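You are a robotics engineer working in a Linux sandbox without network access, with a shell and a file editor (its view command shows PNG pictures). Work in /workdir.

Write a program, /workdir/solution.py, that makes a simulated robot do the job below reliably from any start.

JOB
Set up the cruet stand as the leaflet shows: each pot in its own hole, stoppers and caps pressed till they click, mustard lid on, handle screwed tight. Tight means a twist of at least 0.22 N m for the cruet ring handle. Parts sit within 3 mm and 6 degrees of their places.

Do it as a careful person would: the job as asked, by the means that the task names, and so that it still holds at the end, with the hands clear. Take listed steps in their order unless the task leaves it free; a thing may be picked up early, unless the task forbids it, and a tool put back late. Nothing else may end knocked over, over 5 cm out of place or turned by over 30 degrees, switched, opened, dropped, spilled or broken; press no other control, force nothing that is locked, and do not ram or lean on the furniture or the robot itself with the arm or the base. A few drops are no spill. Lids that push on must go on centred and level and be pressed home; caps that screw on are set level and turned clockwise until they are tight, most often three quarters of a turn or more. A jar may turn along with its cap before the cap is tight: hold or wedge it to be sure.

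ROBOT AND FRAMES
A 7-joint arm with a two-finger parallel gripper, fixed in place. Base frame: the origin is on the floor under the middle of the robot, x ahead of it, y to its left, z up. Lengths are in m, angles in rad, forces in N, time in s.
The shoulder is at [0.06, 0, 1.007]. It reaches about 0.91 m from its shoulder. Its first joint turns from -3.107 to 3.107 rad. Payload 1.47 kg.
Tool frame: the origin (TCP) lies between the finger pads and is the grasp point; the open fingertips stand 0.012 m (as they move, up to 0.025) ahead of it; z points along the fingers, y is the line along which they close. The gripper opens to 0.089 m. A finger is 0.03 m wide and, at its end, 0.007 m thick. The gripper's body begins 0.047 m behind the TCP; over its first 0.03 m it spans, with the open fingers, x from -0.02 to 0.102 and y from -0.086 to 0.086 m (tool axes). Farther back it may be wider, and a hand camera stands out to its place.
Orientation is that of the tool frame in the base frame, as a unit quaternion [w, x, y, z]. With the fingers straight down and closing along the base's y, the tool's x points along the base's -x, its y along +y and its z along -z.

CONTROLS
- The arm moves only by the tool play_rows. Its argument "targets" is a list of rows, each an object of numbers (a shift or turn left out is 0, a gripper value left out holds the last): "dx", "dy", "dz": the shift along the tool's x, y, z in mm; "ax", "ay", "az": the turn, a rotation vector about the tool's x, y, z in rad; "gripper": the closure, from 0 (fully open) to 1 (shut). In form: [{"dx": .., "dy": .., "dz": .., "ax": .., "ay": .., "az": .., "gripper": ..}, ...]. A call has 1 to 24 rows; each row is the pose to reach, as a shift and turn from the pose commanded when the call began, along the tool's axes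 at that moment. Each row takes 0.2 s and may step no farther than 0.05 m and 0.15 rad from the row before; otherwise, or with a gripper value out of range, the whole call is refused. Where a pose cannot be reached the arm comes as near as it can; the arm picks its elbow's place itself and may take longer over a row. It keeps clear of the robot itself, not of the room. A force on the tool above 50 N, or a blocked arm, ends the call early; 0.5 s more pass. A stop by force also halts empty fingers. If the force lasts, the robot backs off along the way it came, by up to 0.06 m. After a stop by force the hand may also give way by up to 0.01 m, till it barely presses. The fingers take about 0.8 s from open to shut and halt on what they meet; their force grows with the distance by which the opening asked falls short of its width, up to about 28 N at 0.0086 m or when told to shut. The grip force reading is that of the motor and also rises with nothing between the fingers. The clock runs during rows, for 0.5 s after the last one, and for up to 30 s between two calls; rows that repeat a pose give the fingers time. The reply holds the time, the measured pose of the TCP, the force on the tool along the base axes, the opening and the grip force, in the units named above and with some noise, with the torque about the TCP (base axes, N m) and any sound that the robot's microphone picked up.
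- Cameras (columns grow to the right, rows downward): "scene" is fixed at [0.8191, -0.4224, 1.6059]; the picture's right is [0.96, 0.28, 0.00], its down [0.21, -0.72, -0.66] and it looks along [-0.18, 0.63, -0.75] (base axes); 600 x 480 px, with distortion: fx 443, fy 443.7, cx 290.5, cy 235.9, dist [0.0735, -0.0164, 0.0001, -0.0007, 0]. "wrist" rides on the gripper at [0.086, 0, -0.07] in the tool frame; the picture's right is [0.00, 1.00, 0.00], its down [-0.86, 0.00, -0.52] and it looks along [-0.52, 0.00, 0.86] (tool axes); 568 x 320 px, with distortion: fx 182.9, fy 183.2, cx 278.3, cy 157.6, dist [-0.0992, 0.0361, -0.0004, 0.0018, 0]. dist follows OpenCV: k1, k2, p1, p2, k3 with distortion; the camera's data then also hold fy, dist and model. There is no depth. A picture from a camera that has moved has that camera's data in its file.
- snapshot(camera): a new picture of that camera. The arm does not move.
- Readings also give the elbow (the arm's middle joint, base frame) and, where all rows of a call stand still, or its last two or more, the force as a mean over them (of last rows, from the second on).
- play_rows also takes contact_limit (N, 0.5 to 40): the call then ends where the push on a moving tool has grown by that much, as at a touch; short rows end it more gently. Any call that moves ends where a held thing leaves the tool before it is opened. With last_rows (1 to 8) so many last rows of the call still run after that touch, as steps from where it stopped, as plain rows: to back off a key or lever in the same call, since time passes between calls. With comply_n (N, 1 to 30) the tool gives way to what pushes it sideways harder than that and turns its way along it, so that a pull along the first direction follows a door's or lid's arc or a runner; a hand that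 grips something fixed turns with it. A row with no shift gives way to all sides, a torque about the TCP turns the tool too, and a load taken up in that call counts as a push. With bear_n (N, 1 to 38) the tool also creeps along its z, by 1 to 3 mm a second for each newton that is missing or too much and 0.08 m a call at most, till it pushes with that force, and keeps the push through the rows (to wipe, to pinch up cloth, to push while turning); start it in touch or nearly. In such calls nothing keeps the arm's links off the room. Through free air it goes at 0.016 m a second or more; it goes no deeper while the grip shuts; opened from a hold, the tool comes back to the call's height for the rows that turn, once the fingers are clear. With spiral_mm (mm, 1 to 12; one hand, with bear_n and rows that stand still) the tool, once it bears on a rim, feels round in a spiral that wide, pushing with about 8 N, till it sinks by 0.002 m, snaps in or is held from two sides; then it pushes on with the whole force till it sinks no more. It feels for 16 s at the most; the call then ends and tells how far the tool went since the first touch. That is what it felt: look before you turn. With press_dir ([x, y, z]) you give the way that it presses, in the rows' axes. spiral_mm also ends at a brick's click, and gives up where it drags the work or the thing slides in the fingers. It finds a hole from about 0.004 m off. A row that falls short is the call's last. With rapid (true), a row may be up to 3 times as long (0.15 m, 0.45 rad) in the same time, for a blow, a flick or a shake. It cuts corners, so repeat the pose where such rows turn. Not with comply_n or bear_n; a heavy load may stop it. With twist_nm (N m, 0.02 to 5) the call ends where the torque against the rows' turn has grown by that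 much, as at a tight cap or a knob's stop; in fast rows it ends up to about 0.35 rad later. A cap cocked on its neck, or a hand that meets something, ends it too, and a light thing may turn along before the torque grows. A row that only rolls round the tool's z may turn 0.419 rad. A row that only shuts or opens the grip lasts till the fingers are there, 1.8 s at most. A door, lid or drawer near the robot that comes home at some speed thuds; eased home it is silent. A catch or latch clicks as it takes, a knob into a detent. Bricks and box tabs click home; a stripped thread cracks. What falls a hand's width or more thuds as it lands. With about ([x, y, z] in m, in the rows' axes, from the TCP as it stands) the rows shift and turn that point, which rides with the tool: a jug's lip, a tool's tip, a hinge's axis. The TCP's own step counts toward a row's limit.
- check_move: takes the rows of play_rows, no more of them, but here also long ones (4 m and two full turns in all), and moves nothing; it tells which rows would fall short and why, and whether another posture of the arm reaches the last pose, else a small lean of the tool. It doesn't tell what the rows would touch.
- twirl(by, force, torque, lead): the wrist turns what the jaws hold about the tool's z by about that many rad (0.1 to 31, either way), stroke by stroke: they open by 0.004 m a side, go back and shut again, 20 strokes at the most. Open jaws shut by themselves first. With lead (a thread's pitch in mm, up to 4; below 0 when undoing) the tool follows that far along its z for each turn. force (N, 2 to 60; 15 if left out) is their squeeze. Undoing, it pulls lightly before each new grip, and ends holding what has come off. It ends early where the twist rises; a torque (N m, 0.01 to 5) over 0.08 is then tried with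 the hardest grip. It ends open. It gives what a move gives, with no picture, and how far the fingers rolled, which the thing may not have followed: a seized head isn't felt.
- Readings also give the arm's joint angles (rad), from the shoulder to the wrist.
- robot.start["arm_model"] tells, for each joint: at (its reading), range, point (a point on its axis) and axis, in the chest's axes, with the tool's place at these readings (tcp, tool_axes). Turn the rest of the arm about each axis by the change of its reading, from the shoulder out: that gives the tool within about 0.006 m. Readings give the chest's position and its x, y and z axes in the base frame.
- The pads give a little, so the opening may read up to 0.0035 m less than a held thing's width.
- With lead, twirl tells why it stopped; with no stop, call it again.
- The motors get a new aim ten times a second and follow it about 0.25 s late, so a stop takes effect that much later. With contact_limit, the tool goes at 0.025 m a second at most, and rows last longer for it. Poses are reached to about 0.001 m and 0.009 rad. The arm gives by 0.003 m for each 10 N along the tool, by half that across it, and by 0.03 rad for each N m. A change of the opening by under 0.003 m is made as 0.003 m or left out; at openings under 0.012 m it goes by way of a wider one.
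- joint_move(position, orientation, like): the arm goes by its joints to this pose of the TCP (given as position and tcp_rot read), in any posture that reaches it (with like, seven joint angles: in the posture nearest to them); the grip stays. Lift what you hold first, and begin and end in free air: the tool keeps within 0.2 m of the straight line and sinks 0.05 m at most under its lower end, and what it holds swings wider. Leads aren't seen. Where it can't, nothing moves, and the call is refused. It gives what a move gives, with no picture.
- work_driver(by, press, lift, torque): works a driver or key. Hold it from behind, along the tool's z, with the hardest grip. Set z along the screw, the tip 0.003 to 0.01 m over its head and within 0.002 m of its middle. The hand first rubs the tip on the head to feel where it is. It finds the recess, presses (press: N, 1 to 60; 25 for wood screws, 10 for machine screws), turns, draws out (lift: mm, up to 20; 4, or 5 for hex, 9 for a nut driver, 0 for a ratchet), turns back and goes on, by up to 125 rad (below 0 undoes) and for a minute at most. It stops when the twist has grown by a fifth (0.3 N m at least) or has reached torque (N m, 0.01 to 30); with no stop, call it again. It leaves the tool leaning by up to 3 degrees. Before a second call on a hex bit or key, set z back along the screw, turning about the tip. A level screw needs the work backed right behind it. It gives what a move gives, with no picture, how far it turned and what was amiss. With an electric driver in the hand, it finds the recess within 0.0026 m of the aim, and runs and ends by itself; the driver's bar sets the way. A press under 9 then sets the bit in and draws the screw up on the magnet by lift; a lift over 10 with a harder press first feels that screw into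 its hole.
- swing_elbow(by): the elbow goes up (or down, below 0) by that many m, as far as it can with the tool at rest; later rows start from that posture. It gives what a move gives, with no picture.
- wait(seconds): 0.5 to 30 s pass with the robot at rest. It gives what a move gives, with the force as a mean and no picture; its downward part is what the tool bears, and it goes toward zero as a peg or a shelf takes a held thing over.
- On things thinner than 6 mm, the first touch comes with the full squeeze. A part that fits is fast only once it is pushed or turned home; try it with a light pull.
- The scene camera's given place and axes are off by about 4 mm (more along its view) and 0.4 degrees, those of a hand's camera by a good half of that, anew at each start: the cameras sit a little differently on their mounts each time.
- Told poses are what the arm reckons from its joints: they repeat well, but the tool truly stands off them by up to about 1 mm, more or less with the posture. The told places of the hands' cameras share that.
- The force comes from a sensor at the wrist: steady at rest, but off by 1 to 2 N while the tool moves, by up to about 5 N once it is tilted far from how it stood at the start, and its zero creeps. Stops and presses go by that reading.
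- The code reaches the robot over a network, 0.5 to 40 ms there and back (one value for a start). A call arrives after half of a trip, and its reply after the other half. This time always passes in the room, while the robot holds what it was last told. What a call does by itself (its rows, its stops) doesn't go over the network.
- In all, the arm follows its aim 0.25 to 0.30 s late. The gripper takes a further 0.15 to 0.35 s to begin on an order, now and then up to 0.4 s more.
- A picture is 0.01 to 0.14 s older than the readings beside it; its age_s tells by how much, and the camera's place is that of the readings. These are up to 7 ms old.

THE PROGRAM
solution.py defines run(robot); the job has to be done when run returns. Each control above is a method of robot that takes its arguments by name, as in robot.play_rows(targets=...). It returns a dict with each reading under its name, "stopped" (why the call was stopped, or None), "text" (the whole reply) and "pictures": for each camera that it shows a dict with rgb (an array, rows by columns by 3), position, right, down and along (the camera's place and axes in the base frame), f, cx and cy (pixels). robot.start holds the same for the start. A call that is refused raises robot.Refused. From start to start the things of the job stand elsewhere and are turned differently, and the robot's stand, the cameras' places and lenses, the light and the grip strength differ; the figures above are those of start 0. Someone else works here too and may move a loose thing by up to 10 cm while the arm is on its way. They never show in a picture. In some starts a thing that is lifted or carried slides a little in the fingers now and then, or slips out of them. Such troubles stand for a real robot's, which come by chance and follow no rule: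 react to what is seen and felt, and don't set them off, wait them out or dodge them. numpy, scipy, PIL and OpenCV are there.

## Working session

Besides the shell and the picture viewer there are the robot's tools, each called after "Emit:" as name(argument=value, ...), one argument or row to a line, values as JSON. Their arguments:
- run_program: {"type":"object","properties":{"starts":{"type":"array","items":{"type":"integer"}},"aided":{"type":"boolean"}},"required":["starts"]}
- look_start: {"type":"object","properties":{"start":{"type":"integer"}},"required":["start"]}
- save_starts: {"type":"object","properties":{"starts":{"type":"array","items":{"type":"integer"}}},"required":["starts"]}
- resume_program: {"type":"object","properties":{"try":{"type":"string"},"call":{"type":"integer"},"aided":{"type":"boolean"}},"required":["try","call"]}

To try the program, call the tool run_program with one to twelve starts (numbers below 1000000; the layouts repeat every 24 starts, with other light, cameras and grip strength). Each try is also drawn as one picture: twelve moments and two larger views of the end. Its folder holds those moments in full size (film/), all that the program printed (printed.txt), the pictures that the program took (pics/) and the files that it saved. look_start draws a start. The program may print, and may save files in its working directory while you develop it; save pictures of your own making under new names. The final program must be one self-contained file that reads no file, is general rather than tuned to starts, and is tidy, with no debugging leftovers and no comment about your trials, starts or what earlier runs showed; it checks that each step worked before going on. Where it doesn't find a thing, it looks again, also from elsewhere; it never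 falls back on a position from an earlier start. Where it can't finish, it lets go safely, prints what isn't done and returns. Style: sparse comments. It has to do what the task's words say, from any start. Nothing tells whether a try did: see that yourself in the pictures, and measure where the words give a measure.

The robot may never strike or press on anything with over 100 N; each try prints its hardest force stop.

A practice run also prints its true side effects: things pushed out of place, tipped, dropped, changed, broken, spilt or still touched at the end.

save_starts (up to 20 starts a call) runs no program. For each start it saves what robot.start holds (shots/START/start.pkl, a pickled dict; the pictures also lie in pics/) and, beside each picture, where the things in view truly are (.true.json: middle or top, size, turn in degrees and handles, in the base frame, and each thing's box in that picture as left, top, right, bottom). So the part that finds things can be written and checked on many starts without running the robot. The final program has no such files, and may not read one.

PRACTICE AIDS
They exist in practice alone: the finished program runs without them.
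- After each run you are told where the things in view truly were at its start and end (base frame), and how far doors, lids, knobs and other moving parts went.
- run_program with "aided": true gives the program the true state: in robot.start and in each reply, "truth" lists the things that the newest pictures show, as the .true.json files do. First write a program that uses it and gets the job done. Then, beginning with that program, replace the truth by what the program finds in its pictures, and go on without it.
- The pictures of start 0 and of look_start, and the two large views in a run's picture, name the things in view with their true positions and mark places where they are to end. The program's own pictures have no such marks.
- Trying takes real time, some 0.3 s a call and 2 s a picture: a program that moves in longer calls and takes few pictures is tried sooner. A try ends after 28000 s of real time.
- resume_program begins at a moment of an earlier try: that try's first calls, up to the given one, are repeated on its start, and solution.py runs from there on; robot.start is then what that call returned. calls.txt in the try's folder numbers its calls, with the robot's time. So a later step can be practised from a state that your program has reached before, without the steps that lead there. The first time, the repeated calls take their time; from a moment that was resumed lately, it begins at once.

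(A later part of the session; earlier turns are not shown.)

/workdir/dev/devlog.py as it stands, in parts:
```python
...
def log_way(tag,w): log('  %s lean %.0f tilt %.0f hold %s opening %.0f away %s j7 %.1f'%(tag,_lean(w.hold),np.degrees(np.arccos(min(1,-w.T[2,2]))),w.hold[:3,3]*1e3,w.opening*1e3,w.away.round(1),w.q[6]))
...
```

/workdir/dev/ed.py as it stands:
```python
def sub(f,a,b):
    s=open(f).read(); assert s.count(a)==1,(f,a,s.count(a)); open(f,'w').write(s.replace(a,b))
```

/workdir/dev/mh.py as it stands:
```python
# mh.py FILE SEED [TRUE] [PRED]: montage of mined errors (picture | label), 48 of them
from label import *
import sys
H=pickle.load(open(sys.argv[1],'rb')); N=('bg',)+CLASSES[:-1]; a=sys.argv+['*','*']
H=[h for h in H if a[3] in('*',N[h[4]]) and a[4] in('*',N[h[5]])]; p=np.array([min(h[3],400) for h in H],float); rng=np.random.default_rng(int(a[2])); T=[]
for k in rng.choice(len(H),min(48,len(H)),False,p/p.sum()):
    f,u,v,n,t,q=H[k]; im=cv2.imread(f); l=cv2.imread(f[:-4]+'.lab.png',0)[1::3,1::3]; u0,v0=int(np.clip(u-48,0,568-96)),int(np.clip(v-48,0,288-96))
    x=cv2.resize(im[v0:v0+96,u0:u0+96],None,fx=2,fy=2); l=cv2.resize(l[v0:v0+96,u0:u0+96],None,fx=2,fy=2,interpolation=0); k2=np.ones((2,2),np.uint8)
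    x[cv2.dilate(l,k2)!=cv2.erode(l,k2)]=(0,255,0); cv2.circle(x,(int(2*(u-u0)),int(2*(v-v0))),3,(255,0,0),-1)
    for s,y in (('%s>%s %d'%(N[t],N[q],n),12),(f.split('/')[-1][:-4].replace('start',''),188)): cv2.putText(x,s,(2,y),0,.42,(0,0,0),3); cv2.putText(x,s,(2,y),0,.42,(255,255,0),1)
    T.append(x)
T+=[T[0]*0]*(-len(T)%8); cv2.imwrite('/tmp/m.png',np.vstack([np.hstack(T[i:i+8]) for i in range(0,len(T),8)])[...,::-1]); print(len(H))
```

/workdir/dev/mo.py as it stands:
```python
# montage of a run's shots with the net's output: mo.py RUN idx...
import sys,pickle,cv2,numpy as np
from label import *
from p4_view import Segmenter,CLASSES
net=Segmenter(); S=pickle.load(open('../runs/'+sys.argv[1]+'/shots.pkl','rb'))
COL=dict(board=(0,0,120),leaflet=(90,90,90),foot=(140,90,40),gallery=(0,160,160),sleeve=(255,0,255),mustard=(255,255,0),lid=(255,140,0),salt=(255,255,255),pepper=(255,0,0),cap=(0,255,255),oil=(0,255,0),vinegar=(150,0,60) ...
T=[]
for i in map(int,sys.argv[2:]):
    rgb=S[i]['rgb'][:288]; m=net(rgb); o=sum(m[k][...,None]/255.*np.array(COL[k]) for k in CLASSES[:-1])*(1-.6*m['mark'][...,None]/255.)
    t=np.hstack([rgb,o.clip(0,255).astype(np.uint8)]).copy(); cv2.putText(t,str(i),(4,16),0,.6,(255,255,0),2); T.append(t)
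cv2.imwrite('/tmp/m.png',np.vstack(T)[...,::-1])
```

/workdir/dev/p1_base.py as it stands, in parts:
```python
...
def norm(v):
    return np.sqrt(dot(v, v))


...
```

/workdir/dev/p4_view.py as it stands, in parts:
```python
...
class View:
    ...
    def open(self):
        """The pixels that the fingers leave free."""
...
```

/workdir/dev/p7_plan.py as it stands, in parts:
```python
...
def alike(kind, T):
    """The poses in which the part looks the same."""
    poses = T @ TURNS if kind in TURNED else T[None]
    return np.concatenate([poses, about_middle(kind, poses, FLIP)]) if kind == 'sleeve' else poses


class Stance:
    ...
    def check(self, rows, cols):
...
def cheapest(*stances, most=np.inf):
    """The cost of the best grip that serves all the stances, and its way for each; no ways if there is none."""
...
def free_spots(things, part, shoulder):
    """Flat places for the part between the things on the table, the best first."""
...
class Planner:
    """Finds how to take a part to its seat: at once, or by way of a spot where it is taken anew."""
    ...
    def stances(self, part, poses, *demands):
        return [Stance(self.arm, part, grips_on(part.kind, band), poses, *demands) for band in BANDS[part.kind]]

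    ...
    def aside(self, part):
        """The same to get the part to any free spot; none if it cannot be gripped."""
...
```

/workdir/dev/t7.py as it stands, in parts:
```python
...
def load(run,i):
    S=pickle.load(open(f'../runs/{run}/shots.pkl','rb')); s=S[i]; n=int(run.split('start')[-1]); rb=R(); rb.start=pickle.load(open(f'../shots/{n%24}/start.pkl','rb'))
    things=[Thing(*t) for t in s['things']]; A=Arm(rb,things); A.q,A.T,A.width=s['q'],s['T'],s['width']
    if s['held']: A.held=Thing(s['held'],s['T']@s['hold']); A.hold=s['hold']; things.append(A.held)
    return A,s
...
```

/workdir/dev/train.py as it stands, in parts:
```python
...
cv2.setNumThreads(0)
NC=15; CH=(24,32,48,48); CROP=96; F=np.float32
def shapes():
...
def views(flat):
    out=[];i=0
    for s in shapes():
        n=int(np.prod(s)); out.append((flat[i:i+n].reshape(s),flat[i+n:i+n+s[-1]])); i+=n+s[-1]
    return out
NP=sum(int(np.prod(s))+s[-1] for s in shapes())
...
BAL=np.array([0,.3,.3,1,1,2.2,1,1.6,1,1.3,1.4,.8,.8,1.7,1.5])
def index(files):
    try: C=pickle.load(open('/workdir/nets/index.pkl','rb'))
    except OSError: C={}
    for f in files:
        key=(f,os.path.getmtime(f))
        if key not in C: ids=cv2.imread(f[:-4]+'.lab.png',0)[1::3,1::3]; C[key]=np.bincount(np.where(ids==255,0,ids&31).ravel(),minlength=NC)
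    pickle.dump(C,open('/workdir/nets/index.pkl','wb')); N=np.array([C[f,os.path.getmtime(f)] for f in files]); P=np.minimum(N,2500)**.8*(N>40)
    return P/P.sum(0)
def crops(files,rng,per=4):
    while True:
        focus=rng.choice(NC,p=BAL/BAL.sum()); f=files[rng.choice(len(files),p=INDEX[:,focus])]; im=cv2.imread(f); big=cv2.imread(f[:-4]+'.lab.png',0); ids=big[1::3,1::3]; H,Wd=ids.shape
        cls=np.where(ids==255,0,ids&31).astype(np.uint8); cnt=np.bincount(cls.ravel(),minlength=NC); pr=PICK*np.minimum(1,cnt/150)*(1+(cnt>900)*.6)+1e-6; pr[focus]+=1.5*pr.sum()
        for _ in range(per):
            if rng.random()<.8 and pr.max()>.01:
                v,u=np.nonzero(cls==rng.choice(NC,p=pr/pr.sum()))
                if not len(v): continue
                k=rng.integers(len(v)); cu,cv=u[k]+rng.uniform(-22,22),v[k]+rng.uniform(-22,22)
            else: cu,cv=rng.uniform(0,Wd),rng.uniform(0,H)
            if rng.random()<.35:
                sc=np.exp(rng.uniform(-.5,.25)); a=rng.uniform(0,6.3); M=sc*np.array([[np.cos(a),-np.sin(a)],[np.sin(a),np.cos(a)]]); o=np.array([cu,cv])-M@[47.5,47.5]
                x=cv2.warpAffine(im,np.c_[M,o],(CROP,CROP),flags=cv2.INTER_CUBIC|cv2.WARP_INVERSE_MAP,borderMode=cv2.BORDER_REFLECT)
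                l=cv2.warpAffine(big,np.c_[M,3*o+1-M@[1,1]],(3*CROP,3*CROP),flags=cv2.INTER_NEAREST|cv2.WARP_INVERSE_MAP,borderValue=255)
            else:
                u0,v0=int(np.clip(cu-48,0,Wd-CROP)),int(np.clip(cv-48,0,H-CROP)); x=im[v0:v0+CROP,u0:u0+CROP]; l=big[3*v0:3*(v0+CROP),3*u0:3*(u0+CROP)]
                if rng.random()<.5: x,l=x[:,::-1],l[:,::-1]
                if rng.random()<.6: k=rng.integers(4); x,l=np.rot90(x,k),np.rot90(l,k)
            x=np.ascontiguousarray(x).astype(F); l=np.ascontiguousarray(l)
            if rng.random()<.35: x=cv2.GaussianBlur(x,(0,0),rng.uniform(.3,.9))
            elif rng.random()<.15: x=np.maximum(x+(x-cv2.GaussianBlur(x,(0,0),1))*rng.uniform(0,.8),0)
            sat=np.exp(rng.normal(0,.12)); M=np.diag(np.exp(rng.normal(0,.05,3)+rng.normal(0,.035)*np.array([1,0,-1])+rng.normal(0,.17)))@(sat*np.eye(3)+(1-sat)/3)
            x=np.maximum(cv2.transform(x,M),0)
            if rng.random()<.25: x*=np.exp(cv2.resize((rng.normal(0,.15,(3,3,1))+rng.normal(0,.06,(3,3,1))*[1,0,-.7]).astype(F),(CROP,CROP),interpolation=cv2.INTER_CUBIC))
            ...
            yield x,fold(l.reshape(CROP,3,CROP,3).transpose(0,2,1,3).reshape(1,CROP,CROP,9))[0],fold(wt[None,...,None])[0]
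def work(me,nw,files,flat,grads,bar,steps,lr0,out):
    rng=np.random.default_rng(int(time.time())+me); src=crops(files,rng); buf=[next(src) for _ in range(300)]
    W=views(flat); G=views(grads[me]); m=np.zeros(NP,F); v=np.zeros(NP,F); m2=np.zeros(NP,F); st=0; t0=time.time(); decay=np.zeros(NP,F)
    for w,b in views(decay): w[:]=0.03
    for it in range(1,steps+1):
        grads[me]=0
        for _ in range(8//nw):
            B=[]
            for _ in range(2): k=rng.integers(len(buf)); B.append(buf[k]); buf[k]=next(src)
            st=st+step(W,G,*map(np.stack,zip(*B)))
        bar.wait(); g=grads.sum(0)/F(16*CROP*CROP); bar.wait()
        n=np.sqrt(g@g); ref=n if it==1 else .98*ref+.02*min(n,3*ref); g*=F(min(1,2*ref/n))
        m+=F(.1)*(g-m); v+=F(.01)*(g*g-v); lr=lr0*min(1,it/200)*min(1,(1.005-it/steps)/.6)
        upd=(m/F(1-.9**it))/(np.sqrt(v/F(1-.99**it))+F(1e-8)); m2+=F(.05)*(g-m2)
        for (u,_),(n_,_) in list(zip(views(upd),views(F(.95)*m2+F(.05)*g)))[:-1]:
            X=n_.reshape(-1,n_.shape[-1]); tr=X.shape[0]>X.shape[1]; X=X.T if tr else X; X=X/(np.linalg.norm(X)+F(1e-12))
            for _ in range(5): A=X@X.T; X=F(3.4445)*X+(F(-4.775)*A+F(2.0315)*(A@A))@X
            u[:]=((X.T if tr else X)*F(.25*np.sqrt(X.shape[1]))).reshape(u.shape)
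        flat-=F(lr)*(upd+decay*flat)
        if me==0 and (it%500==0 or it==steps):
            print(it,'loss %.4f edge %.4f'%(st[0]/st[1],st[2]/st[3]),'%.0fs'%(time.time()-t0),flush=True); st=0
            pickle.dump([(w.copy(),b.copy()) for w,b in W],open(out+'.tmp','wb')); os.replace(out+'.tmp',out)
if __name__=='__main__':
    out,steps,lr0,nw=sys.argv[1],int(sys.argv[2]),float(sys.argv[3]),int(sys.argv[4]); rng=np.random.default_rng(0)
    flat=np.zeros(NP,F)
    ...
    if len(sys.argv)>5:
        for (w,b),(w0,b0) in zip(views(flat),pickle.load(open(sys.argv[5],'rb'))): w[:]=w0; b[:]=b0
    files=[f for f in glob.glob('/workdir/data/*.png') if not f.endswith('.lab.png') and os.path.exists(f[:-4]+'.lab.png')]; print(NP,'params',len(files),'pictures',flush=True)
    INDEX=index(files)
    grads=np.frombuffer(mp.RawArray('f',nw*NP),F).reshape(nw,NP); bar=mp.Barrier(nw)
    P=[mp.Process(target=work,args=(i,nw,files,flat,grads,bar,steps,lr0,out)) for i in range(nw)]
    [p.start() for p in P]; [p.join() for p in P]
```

View /tmp/m.png

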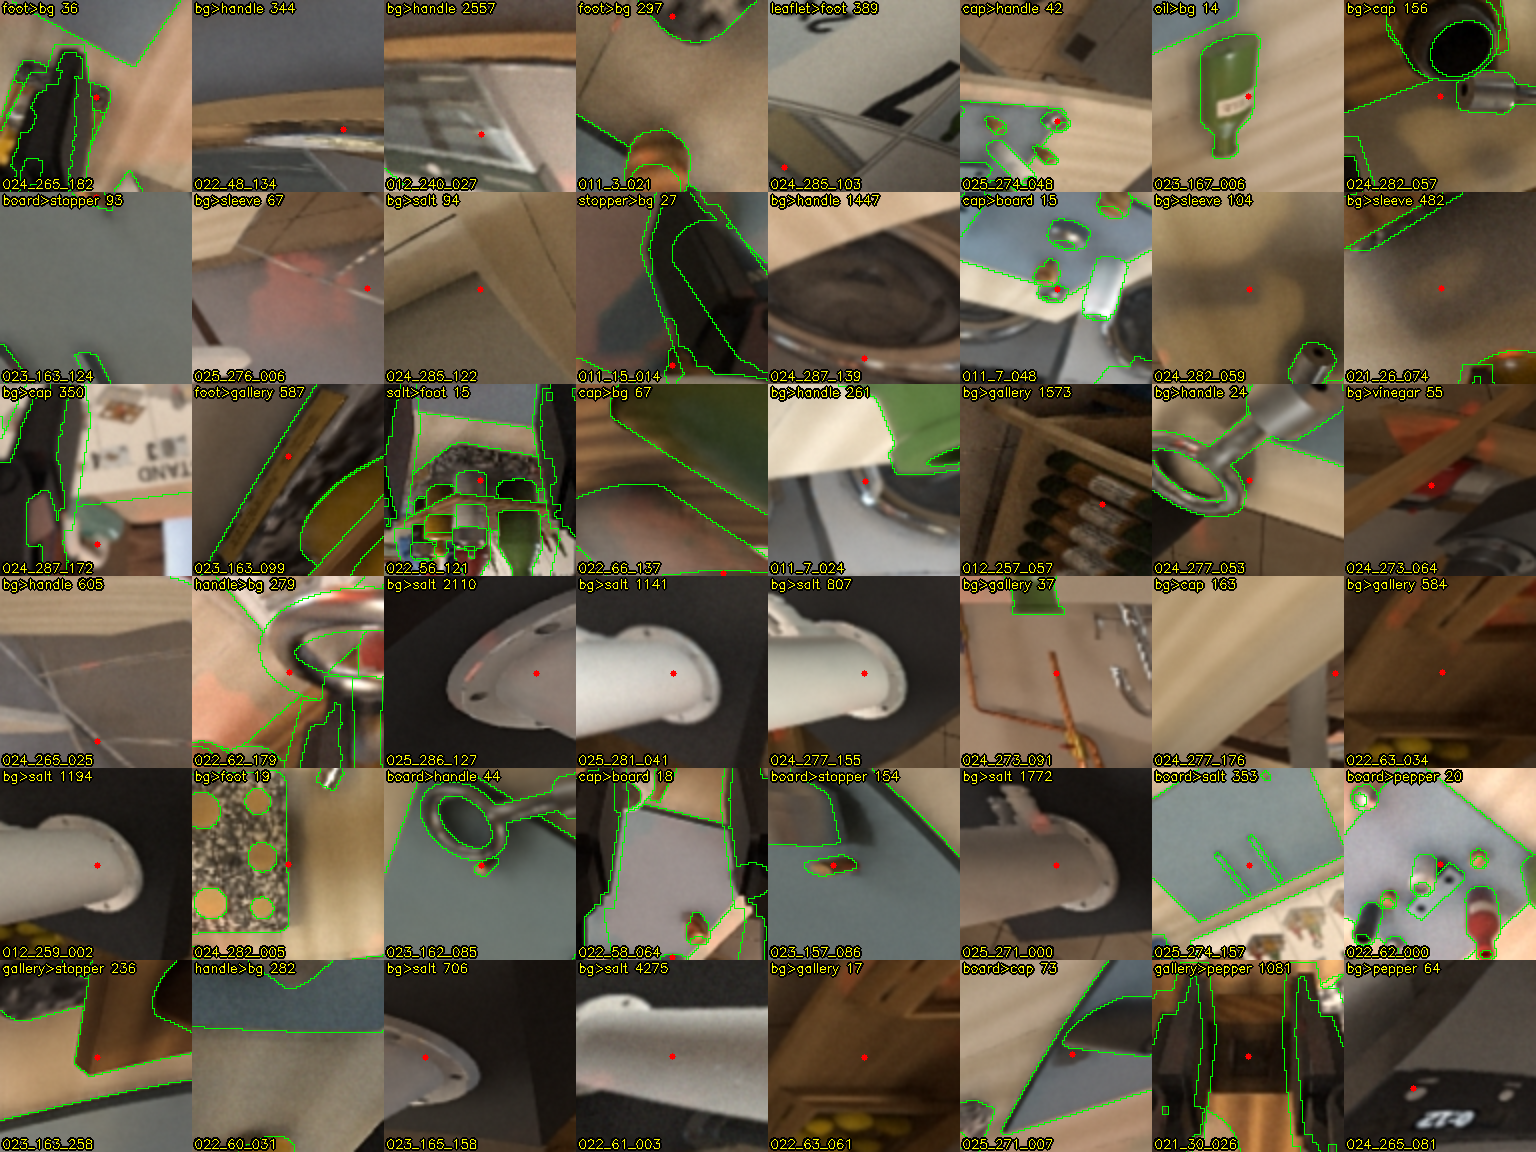

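```bash
cd /workdir/dev; cp train.py train_old.py; python3 - <<'EOF'
from ed import sub
f='train.py'
sub(f,"CH=(24,32,48,48); CROP=96;","CH=(32,48,64,80);")
sub(f,"def crops(files,rng,per=4):\n    while True:\n        focus=rng.choice(NC,p=BAL/BAL.sum()); f=files[rng.choice(len(files),p=INDEX[:,focus])]; im=",
'''class D: stamp=None
def reload():
    stamp=os.path.getmtime('/workdir/nets/set.pkl')
    if stamp!=D.stamp: D.stamp=stamp; D.files,D.index,D.hard,D.hardp=pickle.load(open('/workdir/nets/set.pkl','rb'))
def prepare():
    files=sorted(f for f in glob.glob('/workdir/data/*.png') if not f.endswith('.lab.png') and os.path.exists(f[:-4]+'.lab.png')); P=index(files)
    P*=np.array([1+1.5*(int(f.split('/')[-1][:3]) in LYING) for f in files])[:,None]; P/=P.sum(0)
    H=pickle.load(open('/workdir/nets/hard.pkl','rb')); p=np.array([min(h[3],300)**.8*(2 if h[4]>4 else 1)*(.3 if max(h[4],h[5])<5 else 1) for h in H])
    pickle.dump((files,np.cumsum(P,0),[h[:3] for h in H],np.cumsum(p)/p.sum()),open('/workdir/nets/set.tmp','wb')); os.replace('/workdir/nets/set.tmp','/workdir/nets/set.pkl'); print(len(files),'pictures',len(H),'hard')
LYING=()
def crops(rng,CROP,per=4):
    h=(CROP-1)/2
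    while True:
        focus=rng.choice(NC,p=BAL/BAL.sum()); f=D.files[np.searchsorted(D.index[:,focus],rng.random()*.999999)]; hard=rng.random()<.6
        if hard: f,hu,hv=D.hard[np.searchsorted(D.hardp,rng.random()*.999999)]
        im=''')
sub(f,"        for _ in range(per):\n            if rng.random()<.8 and","        for j in range(2 if hard else per):\n            if hard and j==0: cu,cv=hu+rng.uniform(-25,25),hv+rng.uniform(-25,25)\n            elif rng.random()<.8 and")
sub(f,"M@[47.5,47.5]","M@[h,h]")
sub(f,"u0,v0=int(np.clip(cu-48,0,Wd-CROP)),int(np.clip(cv-48,0,H-CROP))","u0,v0=int(np.clip(cu-h,0,Wd-CROP)),int(np.clip(cv-h,0,H-CROP))")
sub(f,"src=crops(files,rng); buf=[next(src) for _ in range(300)]","reload(); srcs=[crops(rng,96),crops(rng,144)]; bufs=[[next(s) for _ in range(n)] for s,n in zip(srcs,(200,80))]")
sub(f,"""        for _ in range(8//nw):
            B=[]
            for _ in range(2):""","""        if it%200==0: reload()
        for j in range(8//nw):
            B=[]; big=int(j%4==3); src,buf=srcs[big],bufs[big]
            for _ in range(2-big):""")
sub(f,"F(16*CROP*CROP)","F(16*96*96)")
sub(f,"it%500==0 or","it%1000==0 or")
sub(f,"if __name__=='__main__':\n","if __name__=='__main__' and len(sys.argv)==1: prepare()\nelif __name__=='__main__':\n")
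sub(f,"""for (w,b),(w0,b0) in zip(views(flat),pickle.load(open(sys.argv[5],'rb'))): w[:]=w0; b[:]=b0
    files=[f for f in glob.glob('/workdir/data/*.png') if not f.endswith('.lab.png') and os.path.exists(f[:-4]+'.lab.png')]; print(NP,'params',len(files),'pictures',flush=True)
    INDEX=index(files)
""","""for k,((w,b),(w0,b0)) in enumerate(zip(views(flat),pickle.load(open(sys.argv[5],'rb')))):
            gi,go=(4 if k in(2,5,8) else 1),(4 if k in(11,13,15) else 1); sh=lambda a:a.reshape(-1,gi,a.shape[-2]//gi,go,a.shape[-1]//go); A,A0=sh(w),sh(w0)
            A*=.5; A[...,:A0.shape[-1]]=0; A[:,:,:A0.shape[2],:,:A0.shape[-1]]=A0; b.reshape(go,-1)[:,:A0.shape[-1]]=b0.reshape(go,-1)
    print(NP,'params',flush=True)
""")
sub(f,"args=(i,nw,files,flat","args=(i,nw,flat")
sub(f,"def work(me,nw,files,flat","def work(me,nw,flat")
EOF
tail -3 ../nets/n8.log; head -2 ../nets/n8.log; time python3 train.py; time python3 train.py /tmp/t.pkl 100 0.0001 2 ../nets/n8.pkl
```

```text
35000 loss 0.3028 edge 0.2758 3883s
35500 loss 0.2914 edge 0.2766 3941s
36000 loss 0.2959 edge 0.2751 3998s
188912 params 6483 pictures
500 loss 0.5405 edge 0.3547 53s
7449 pictures 63657 hard
400432 params
100 loss 0.3458 edge 0.2979 15s
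real	0m7.842s
user	0m7.626s
sys	0m0.172s

real	0m17.102s
user	0m29.619s
sys	0m0.378s
```

```bash
cd /workdir/dev
nohup python3 train.py ../nets/n9.pkl 80000 0.0015 2 ../nets/n8.pkl > ../nets/n9.log 2>&1 &
sleep 1; cat /workdir/solution.py; cat t8.py; cat teach.py | head -60
```

```text
import sys
sys.path.insert(0, '/workdir/dev')
import p8_job, devlog, teach

def run(robot):
    try: p8_job.run(robot)
    except devlog.Abort as why: print('ABORT', why)
from t7 import *
import time
def desc(w):
    a=w.hold[:3,2]; return 'lean%d/tilt%d/o%d z%.0f'%(np.arctan2(a[0],-a[2])/DEG,angle_between(w.T[:3,2],-UP)/DEG,(w.opening-w.width)/MM+.5,w.hold[2,3]*1e3)
for run,i in [('022_start66',-1),('022_start61',-1),('022_start56',-1),('022_start64',-1)]:
    A,s=load(run,i); P=Planner(A)
    if A.held: continue
    part=[t for t in A.things if t.kind=='stopper' and not t.placed][0]; print(run,part.middle,part.axis)
    part.T=standing(part,-1,floor_under(part.middle,[t for t in A.things if t is not part])).T
    st=leaflet_steps()[-2]; host=next(t for t in A.things if t.kind=='oil'); seats=host.T@frame(p=np.multiply(st.seat,MM))@TURNS
    for _ in range(4):
        t0=time.time(); way,poses=P.plan(part,seats,st.entry+.04,2)
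        A.held,A.hold,A.width=part,way.hold,way.width-MM; w2=P.placing(poses,np.array([0,2,4,6,9])*MM); A.held=None
        dz=w2.pose[2,3]-poses[0][2,3]
        print(desc(way),'->',desc(w2),'drop %.1f'%(dz*1e3),'%.1fs'%(time.time()-t0),flush=True); part.T=shifted(w2.pose,-UP*dz)
        if poses is seats: break
# practice only: lets the truth stand in where the net has not learnt the view yet
from p8_job import *
import p8_job,devlog
from devlog import _D
from label import truth_thing
def true_of(th):
    c=_D.seen.get(th.kind)
    if not c: return None
    t=min(c,key=lambda t:np.abs(th.middle-t['centre']).max())
    if t['tilt']<8: t=dict(t,tilt=0)
    return truth_thing(th.kind,t)[0] if t['tilt']==0 or th.kind=='sleeve' and t['tilt']>172 else None
class TeachEyes(Eyes):
    rng=np.random.default_rng()
    def follow_stand(self,views):
        stand=self.stand; now=refine(Thing(stand.kind,stand.T),views,self.others(stand),FLAT,(8,5,3,2,1.5,1.2,1.2)); a=Patch(now,views[-1:],self.others(stand)).agreement(now)
        log('  stand %s %.2f'%(stand.kind,a),log_error(now)); t=true_of(stand)
        if t is None: return True
        t.T[2,3]=stand.T[2,3]
        if norm(now.skin(20)-t.skin(20)).max()>2.5*MM: now=t
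        shift=norm(now.skin(20)-stand.skin(20)).max(); self.move_stand(now.T); return shift<5*MM
    def examine(self,thing,count=2,seat=None):
        if seat is not None and norm(thing.T[:3,3]-seat)<.035:
            views=self.glances(thing.middle,.125+KINDS[thing.kind].bound,2,thing)
            self.glance(self.stand.middle+self.rng.normal(0,.02,3),self.rng.uniform(.2,.36),views,self.stand)
            found,a,lead=identify(thing.kind,thing.T,views,self.others(thing),seat); log('  seated %s %.2f lead %.2f'%(thing.kind,a,lead),log_error(found))
            t=true_of(thing)
            if t is not None and norm(t.middle-thing.middle)<.04:
                thing.T=t.T; log('  truly off seat',(t.T[:3,3]-seat)/MM,log_error(thing)); return views
        return super().examine(thing,count,seat)
    def notice(self,views,subject):
        for th in self.others(subject):
            c=_D.seen.get(th.kind)
            if c and th.kind in PARTS+('foot','gallery') and (not th.placed or th is self.stand) and min(norm(th.middle-t['centre']) for t in c)>.02:
                t=true_of(th); log('  truth moved',th.kind)
                if t is not None and th.placed: t.T[2,3]=th.T[2,3]; self.move_stand(t.T)
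                elif t is not None: th.T=t.T
        return True
    def confirm(self,thing,views):
        if views: return super().confirm(thing,views)
        self.look()
    def check_hold(self,view):
        hold=self.arm.hold; super().check_hold(view); self.arm.hold=hold; held=self.arm.held; now=Thing(held.kind,view.tool@hold)
        c=[t for t in _D.truth if NAMES.get(t['name'])==held.kind]
        if c and held.kind!='gallery':
            off=(min((np.array(t['centre'])-now.middle for t in c),key=norm)@view.tool[:3,:3])*[1,0,1]
            if 1.8*MM<norm(off)<.03: self.arm.hold=shifted(hold,off); log('  truth shifts the hold',off/MM)
        held.T=self.arm.T@self.arm.hold
def install():
    p8_job.Eyes=TeachEyes; old=p8_job.refine
    def refine_(host,views,others,leeway):
        now=old(Thing(host.kind,host.T),views,others,leeway); t=true_of(host)
        host.T=now.T if t is None or norm(now.middle-t.middle)<1.3*MM else frame(host.T[:3,:3],t.T[:3,3]); log('  host by net',log_error(now))
    p8_job.refine=refine_
```

```bash
cd /workdir/dev; export OPENBLAS_NUM_THREADS=1; grep -v '^    \.' ../runs/025_start276/log.txt | tail -42 | cut -c1-170; cat > t13.py <<'EOF'
from t7 import *
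A,s=load('025_start276',95)
for t in A.things: print(t.kind,t.middle,t.axis,'r %.3f'%norm((t.middle-A.chain.shoulder)[:2]),t.placed)
print(A.chain.low,A.chain.high,A.chain.points)
EOF
python3 t13.py; python3 mo.py 025_start276 0 1 2 96 97 98
```

```text
  host moved [ 0.19   0.934 -0.125] ERR [-0.   1.3 -0.2] tilt 0/0
  in hand firm 0.89 [-0.1 -0.   0. ] 0.0 slid 0.88 [ 0.5 -0.  -0.6] 0.4 prior ERR [-0.3 -0.7 -1.4] tilt 0/1
  stand gallery 0.95 0.95 shift 0.3 ERR [-0.4  0.2 -0. ] tilt 0/0 yaw 0.1
  hold [-0.22  -0.022 27.908] lean -0.2
  lowered 5 0 left [ 0.298 -0.413  0.062] [-0.1 -1.6  4. ]
  examine cap 0.95 lead 0.21 [0.92 0.91] ERR [-0.4  0.4 -0.8] tilt 0/0
  stand gallery 0.92 0.92 shift 0.4 ERR [-0.6 -0.  -0. ] tilt 0/0 yaw -0.0
  off seat [-0.272 -0.97  -0.652] tilt 0
========= the vinegar on the gallery
  examine vinegar 0.93 lead 0.38 [0.89 0.95] ERR [-0.4 -0.2 -0.9] tilt 90/90
  off seat [-362.236  388.291    0.808] tilt 90
  plan vinegar direct inf best 20.0 staged
TROUBLE the vinegar cannot be gripped where it is 
  examine vinegar 0.94 lead 0.38 [0.94 0.94] ERR [-0.9  0.  -0.8] tilt 91/90
  off seat [-363.054  388.297    1.891] tilt 91
  plan vinegar direct inf best 20.0 staged
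TROUBLE the vinegar cannot be gripped where it is 
  examine vinegar 0.93 lead 0.50 [0.89 0.95] ERR [-0.8 -0.2 -0.6] tilt 90/90
  off seat [-362.525  388.385    1.18 ] tilt 90
  plan vinegar direct inf best 20.0 staged
TROUBLE the vinegar cannot be gripped where it is 
  examine vinegar 0.95 lead 0.38 [0.94 0.94] ERR [-1.1 -0.1 -0.4] tilt 91/90
  off seat [-363.196  388.115    2.36 ] tilt 91
  plan vinegar direct inf best 20.0 staged
TROUBLE the vinegar cannot be gripped where it is 
  examine vinegar 0.94 lead 0.40 [0.93 0.94] ERR [-1.1 -0.2 -0.6] tilt 91/90
  off seat [-363.136  388.08     2.157] tilt 91
  plan vinegar direct inf best 20.0 staged
TROUBLE the vinegar cannot be gripped where it is 
  examine vinegar 0.95 lead 0.43 [0.94 0.94] ERR [-1.2  0.  -1.5] tilt 90/90
  off seat [-363.344  388.227    0.705] tilt 90
  plan vinegar direct inf best 20.0 staged
TROUBLE the vinegar cannot be gripped where it is 
  examine vinegar 0.93 lead 0.43 [0.93 0.93] ERR [-0.8 -0.1 -0.6] tilt 91/90
  off seat [-362.977  388.086    2.617] tilt 91
  plan vinegar direct inf best 20.0 staged
TROUBLE the vinegar cannot be gripped where it is 
  examine vinegar 0.94 lead 0.37 [0.94 0.94] ERR [-1.1 -0.2 -0.6] tilt 91/90
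  off seat [-363.256  388.043    2.127] tilt 91
  plan vinegar direct inf best 20.0 staged
TROUBLE the vinegar cannot be gripped where it is 
END, cpu 70
foot [0.604 0.348 0.789] [ 0. -0.  1.] r 0.646 True
leaflet [0.89  0.335 0.872] [ 0. -0.  1.] r 0.895 False
gallery [0.604 0.348 0.805] [0. 0. 1.] r 0.646 True
rack [0.35  0.536 0.751] [-0. -0.  1.] r 0.610 False
rails [0.744 0.128 0.75 ] [-0. -0.  1.] r 0.696 False
sleeve [0.604 0.348 0.776] [0. 0. 1.] r 0.646 True
mustard [0.578 0.32  0.789] [0. 0. 1.] r 0.609 True
salt [0.532 0.37  0.794] [0. 0. 1.] r 0.600 True
lid [0.576 0.321 0.823] [0. 0. 1.] r 0.608 True
cap [0.625 0.277 0.827] [ 0. -0.  1.] r 0.629 True
cap [0.532 0.369 0.827] [-0. -0.  1.] r 0.599 True
vinegar [0.268 0.761 0.763] [-0.614  0.789 -0.013] r 0.789 False
oil [0.569 0.639 0.763] [0.808 0.589 0.013] r 0.817 False
stopper [0.367 0.371 0.761] [ 0.112 -0.095  0.989] r 0.482 False
stopper [0.278 0.424 0.762] [-0.  0.  1.] r 0.477 False
handle [0.674 0.175 0.758] [ 0.918  0.381 -0.109] r 0.639 False
pepper [0.625 0.277 0.794] [0. 0. 1.] r 0.629 True
[-2.934 -1.905 -2.934  0.62  -2.934 -1.538 -2.934] [2.934 1.939 2.934 3.039 2.934 2.987 2.934] [[0.06  0.    1.007]
 [0.06  0.    1.007]
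 [0.063 0.008 1.3  ]
 [0.08  0.058 1.298]
 [0.193 0.389 1.324]
 [0.193 0.389 1.324]
 [0.218 0.461 1.227]]
```

View /tmp/m.png

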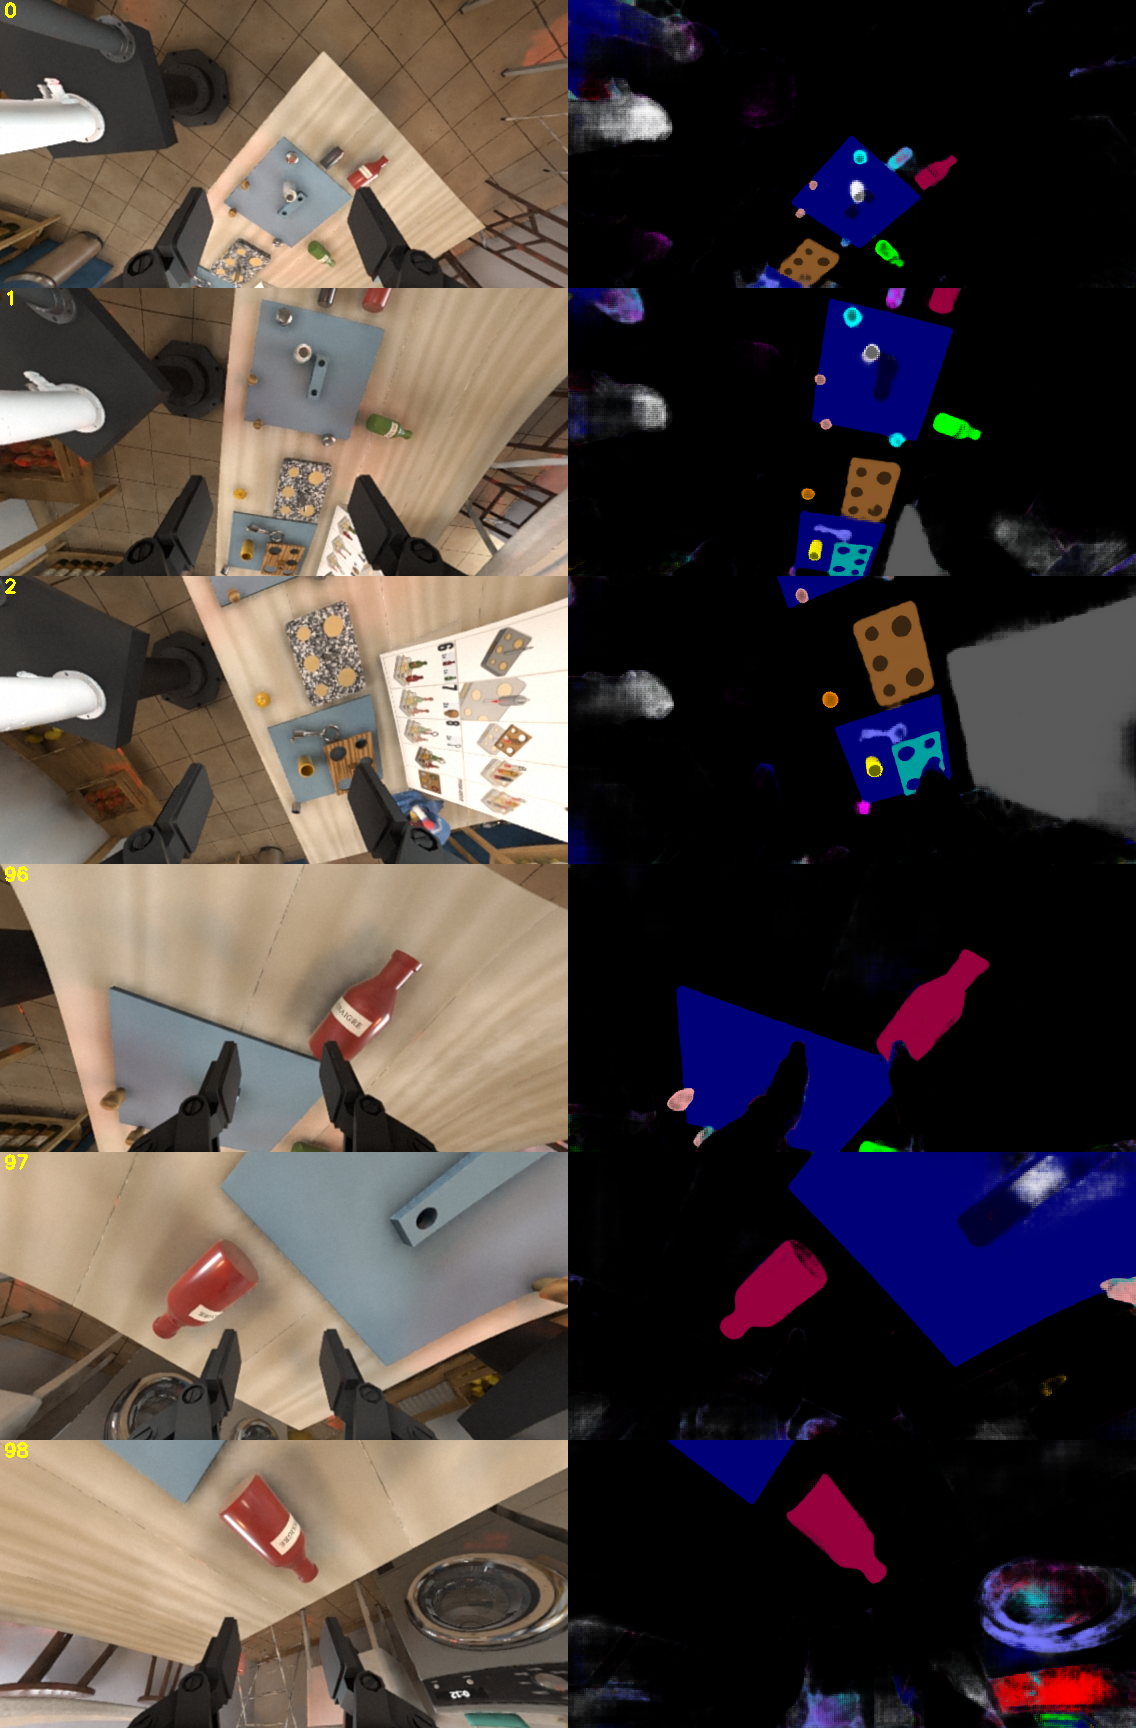

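```bash
cd /workdir/dev; export OPENBLAS_NUM_THREADS=1; cat > t13.py <<'EOF'
from t7 import *
import time
A,s=load('025_start276',95); P=Planner(A)
for k in('vinegar','oil'):
    part=[t for t in A.things if t.kind==k][0]
    picks=P.stances(part,alike(k,part.T)); S=picks[0]; print(k,'possible',S.unchecked.sum(),'of',S.unchecked.shape)
    c,w=cheapest(S); print(c); w and log_way('pick',w[0])
    print('spots',free_spots(A.things,part,A.chain.shoulder))
    rows,cols=np.nonzero(S.unchecked)
    for i in range(0,len(rows),300): S.check(rows[i:i+300],cols[i:i+300])
    print('feasible',np.isfinite(S.cost).sum())
    t0=time.time(); print(P.aside(part) is not None,time.time()-t0)
EOF
python3 t13.py; cat ../nets/n9.log
```

```text
vinegar possible 1624 of (3228, 24)
0.7403098021469717
  pick lean 100 tilt 18 hold [-53.088   0.      5.735] opening 67 away [-0.2 -0.2  1. ] j7 -0.9
spots []
feasible 1290
False 0.03163957595825195
oil possible 1386 of (3228, 24)
0.6706199401835184
  pick lean 120 tilt 32 hold [-45.962   0.    -11.346] opening 67 away [ 0.1 -0.1  1. ] j7 0.4
spots [array([0.625, 0.545, 0.74 ])]
feasible 963
True 0.3361063003540039
400432 params
```

```bash
cd /workdir/dev; export OPENBLAS_NUM_THREADS=1; cat > t14.py <<'EOF'
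from p2_shapes import *
import glob,os,re
R=[]
for r in sorted(glob.glob('../runs/02[1-5]_*')+glob.glob('../runs/012_*')):
    if not os.path.exists(r+'/fitted.pkl'): continue
    F=pickle.load(open(r+'/fitted.pkl','rb'))
    for e in F['I']:
        c=np.array(e['t']['centre'])
        if e['k'] not in('rack','rails','leaflet'): R.append((np.hypot(c[0]-.06,c[1]),np.degrees(np.arctan2(c[1],c[0]-.06)),e['k'],r[8:]))
print(len(R)); print(sorted(R)[:6]); print(sorted(R)[-6:]); R.sort(key=lambda x:x[1]); print(R[:4],R[-4:])
EOF
python3 t14.py | sed 's/np.float64//g'; grep -n 'salt' ../runs/025_start278/log.txt | head -8 | cut -c1-200; tail -30 ../runs/025_start278/log.txt | cut -c1-230
```

```text
1703
[((0.32359542642009015), (24.268111507917148), 'handle', '023_start145'), ((0.32359542642009015), (24.268111507917148), 'handle', '024_start265'), ((0.3242992445257929), (47.99965530649602), 'cap', '022_start71'), ((0.3242992445257929), (47.99965530649602), 'cap', '023_start167'), ((0.3242992445257929), (47.99965530649602), 'cap', '024_start287'), ((0.33207980968435885), (22.858761879865654), 'stopper', '022_start71')]
[((0.8227059012794304), (-5.440332031005506), 'mustard', '025_start278'), ((0.8250606038346516), (0.6944602875497746), 'sleeve', '022_start58'), ((0.8250606038346516), (0.6944602875497746), 'sleeve', '025_start274'), ((0.8291646398635195), (-5.7449719762354166), 'sleeve', '012_start240'), ((0.8291646398635195), (-5.7449719762354166), 'sleeve', '022_start48'), ((0.8291646398635195), (-5.7449719762354166), 'sleeve', '025_start264')]
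[((0.7257444453800526), (-18.310121614073143), 'mustard', '022_start71'), ((0.7257444453800526), (-18.310121614073143), 'mustard', '023_start167'), ((0.7257444453800526), (-18.310121614073143), 'mustard', '024_start287'), ((0.663204342567206), (-16.467546793002708), 'mustard', '021_start30')] [((0.47330539823669876), (99.36281591780599), 'cap', '012_start261'), ((0.47330539823669876), (99.36281591780599), 'cap', '022_start69'), ((0.47330539823669876), (99.36281591780599), 'cap', '023_start165'), ((0.47330539823669876), (99.36281591780599), 'cap', '024_start285')]
27:  find salt [(array([0.085, 0.03 , 0.766]), np.float64(0.44)), (array([ 0.094, -0.001,  0.772]), np.float64(0.39)), (array([0.097, 0.014, 0.772]), np.float64(0.41)), (array([0.039, 0.024, 0.755]), 
44:   survey salt [0.085 0.03  0.766] ERR [-221.8 -434.3  -13.7] tilt 111/0
73:   calibrated salt [0.088 0.033 0.757] ERR [-219.4 -431.1  -22.8] tilt 116/0
338:========= the salt on the gallery
TROUBLE the hand did not get there (out of reach) 
    . 217 310.5 play_rows {'contact_limit': 15, 'n': 2, 'to': [-31.4, -0.0, -38.9, 0.0, 0.0, -0.0]} [0.1056, 0.0582, 0.9032] [0.1, -0.4, -0.5] 0.0536 out of reach, approached as far as the arm can: row 1 (row 1: the arm would meet
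   REFUSED joint_move it found no way there; nothing moved
    . 218 311.4 play_rows {'n': 2, 'to': [23.0, 3.6, 47.3, 0.105, -0.019, 0.129]} [0.1056, 0.0583, 0.9001] [0.0, 0.0, -0.3] 0.0536 out of reach, approached as far as the arm can: row 1 (row 1: the arm would meet the robot's body; 
    . 219 312.1 play_rows {'n': 2, 'to': [20.9, 3.8, 45.0, 0.099, -0.021, 0.124]} [0.1056, 0.0583, 0.9002] [0.0, -0.2, -0.2] 0.0536 out of reach, approached as far as the arm can: row 1 (row 1: the arm would meet the robot's body;
    . 220 312.9 play_rows {'n': 2, 'to': [21.0, 3.8, 45.1, 0.099, -0.021, 0.124]} [0.1056, 0.0583, 0.9002] [0.2, -0.1, -0.1] 0.0536 out of reach, approached as far as the arm can: row 1 (row 1: the arm would meet the robot's body;
TROUBLE the hand did not get there (out of reach) 
    . 221 313.6 play_rows {'contact_limit': 15, 'n': 2, 'to': [-31.3, -0.1, -39.0, 0.0, -0.0, 0.0]} [0.1058, 0.0583, 0.9024] [0.1, 0.0, -0.4] 0.0536 out of reach, approached as far as the arm can: row 1 (row 1: the arm would meet 
   REFUSED joint_move it found no way there; nothing moved
    . 222 314.5 play_rows {'n': 2, 'to': [22.3, 3.6, 46.9, 0.099, -0.021, 0.124]} [0.1056, 0.0574, 0.9012] [0.2, -0.2, -0.4] 0.0536 out of reach, approached as far as the arm can: row 1 (row 1: the arm would meet the robot's body;
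    . 223 315.2 play_rows {'n': 2, 'to': [22.2, 3.2, 45.4, 0.099, -0.021, 0.124]} [0.106, 0.0573, 0.9001] [0.1, 0.1, -0.3] 0.0536 out of reach, approached as far as the arm can: row 1 (row 1: the arm would meet the robot's body; s
    . 224 316.0 play_rows {'n': 2, 'to': [21.7, 2.8, 44.5, 0.097, -0.014, 0.114]} [0.1061, 0.0573, 0.9001] [0.0, -0.2, -0.4] 0.0536 out of reach, approached as far as the arm can: row 1 (row 1: the arm would meet the robot's body;
TROUBLE the hand did not get there (out of reach) 
    . 225 316.7 play_rows {'contact_limit': 15, 'n': 2, 'to': [-31.6, 0.2, -38.8, -0.0, -0.0, -0.0]} [0.1058, 0.0574, 0.9013] [0.0, 0.0, -0.4] 0.0536 out of reach, approached as far as the arm can: row 1 (row 1: the arm would meet
   REFUSED joint_move it found no way there; nothing moved
    . 226 317.6 play_rows {'n': 2, 'to': [22.5, 3.0, 45.4, 0.096, -0.014, 0.111]} [0.1058, 0.0574, 0.9013] [0.2, 0.0, -0.4] 0.0536 out of reach, approached as far as the arm can: row 1 (row 1: the arm would meet the robot's body; 
    . 227 318.4 play_rows {'n': 2, 'to': [22.5, 3.0, 45.4, 0.096, -0.014, 0.111]} [0.1058, 0.0574, 0.9013] [0.1, 0.0, -0.3] 0.0536 out of reach, approached as far as the arm can: row 1 (row 1: the arm would meet the robot's body; 
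    . 228 319.1 play_rows {'n': 2, 'to': [22.5, 3.0, 45.4, 0.096, -0.014, 0.111]} [0.1058, 0.0574, 0.9013] [0.1, -0.2, -0.4] 0.0536 out of reach, approached as far as the arm can: row 1 (row 1: the arm would meet the robot's body;
TROUBLE the hand did not get there (out of reach) 
    . 229 319.9 play_rows {'contact_limit': 15, 'n': 2, 'to': [-31.6, 0.2, -38.8, -0.0, -0.0, -0.0]} [0.1058, 0.0574, 0.9013] [0.0, -0.2, -0.3] 0.0536 out of reach, approached as far as the arm can: row 1 (row 1: the arm would mee
   REFUSED joint_move it found no way there; nothing moved
    . 230 320.8 play_rows {'n': 2, 'to': [22.5, 3.0, 45.4, 0.096, -0.014, 0.111]} [0.1058, 0.0574, 0.9013] [0.0, 0.0, -0.4] 0.0536 out of reach, approached as far as the arm can: row 1 (row 1: the arm would meet the robot's body; 
    . 231 321.5 play_rows {'n': 2, 'to': [22.5, 3.0, 45.4, 0.096, -0.014, 0.111]} [0.1058, 0.0574, 0.9013] [-0.2, 0.0, -0.4] 0.0536 out of reach, approached as far as the arm can: row 1 (row 1: the arm would meet the robot's body;
    . 232 322.3 play_rows {'n': 2, 'to': [22.5, 3.0, 45.4, 0.096, -0.014, 0.111]} [0.1058, 0.0574, 0.9013] [-0.1, 0.4, -0.5] 0.0536 out of reach, approached as far as the arm can: row 1 (row 1: the arm would meet the robot's body;
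TROUBLE the hand did not get there (out of reach) 
    . 233 323.0 play_rows {'contact_limit': 15, 'n': 2, 'to': [-31.6, 0.2, -38.8, -0.0, -0.0, -0.0]} [0.1058, 0.0574, 0.9013] [0.0, -0.1, -0.4] 0.0536 out of reach, approached as far as the arm can: row 1 (row 1: the arm would mee
    . 234 325.2 joint_move {} [0.2744, 0.1889, 0.9899] [0.0, -0.2, -0.2] 0.0536
    . 235 327.2 joint_move {} [0.4584, 0.2776, 1.1148] [0.3, -0.2, -0.1] 0.0536
    . 236 picture #49
END, cpu 45
```

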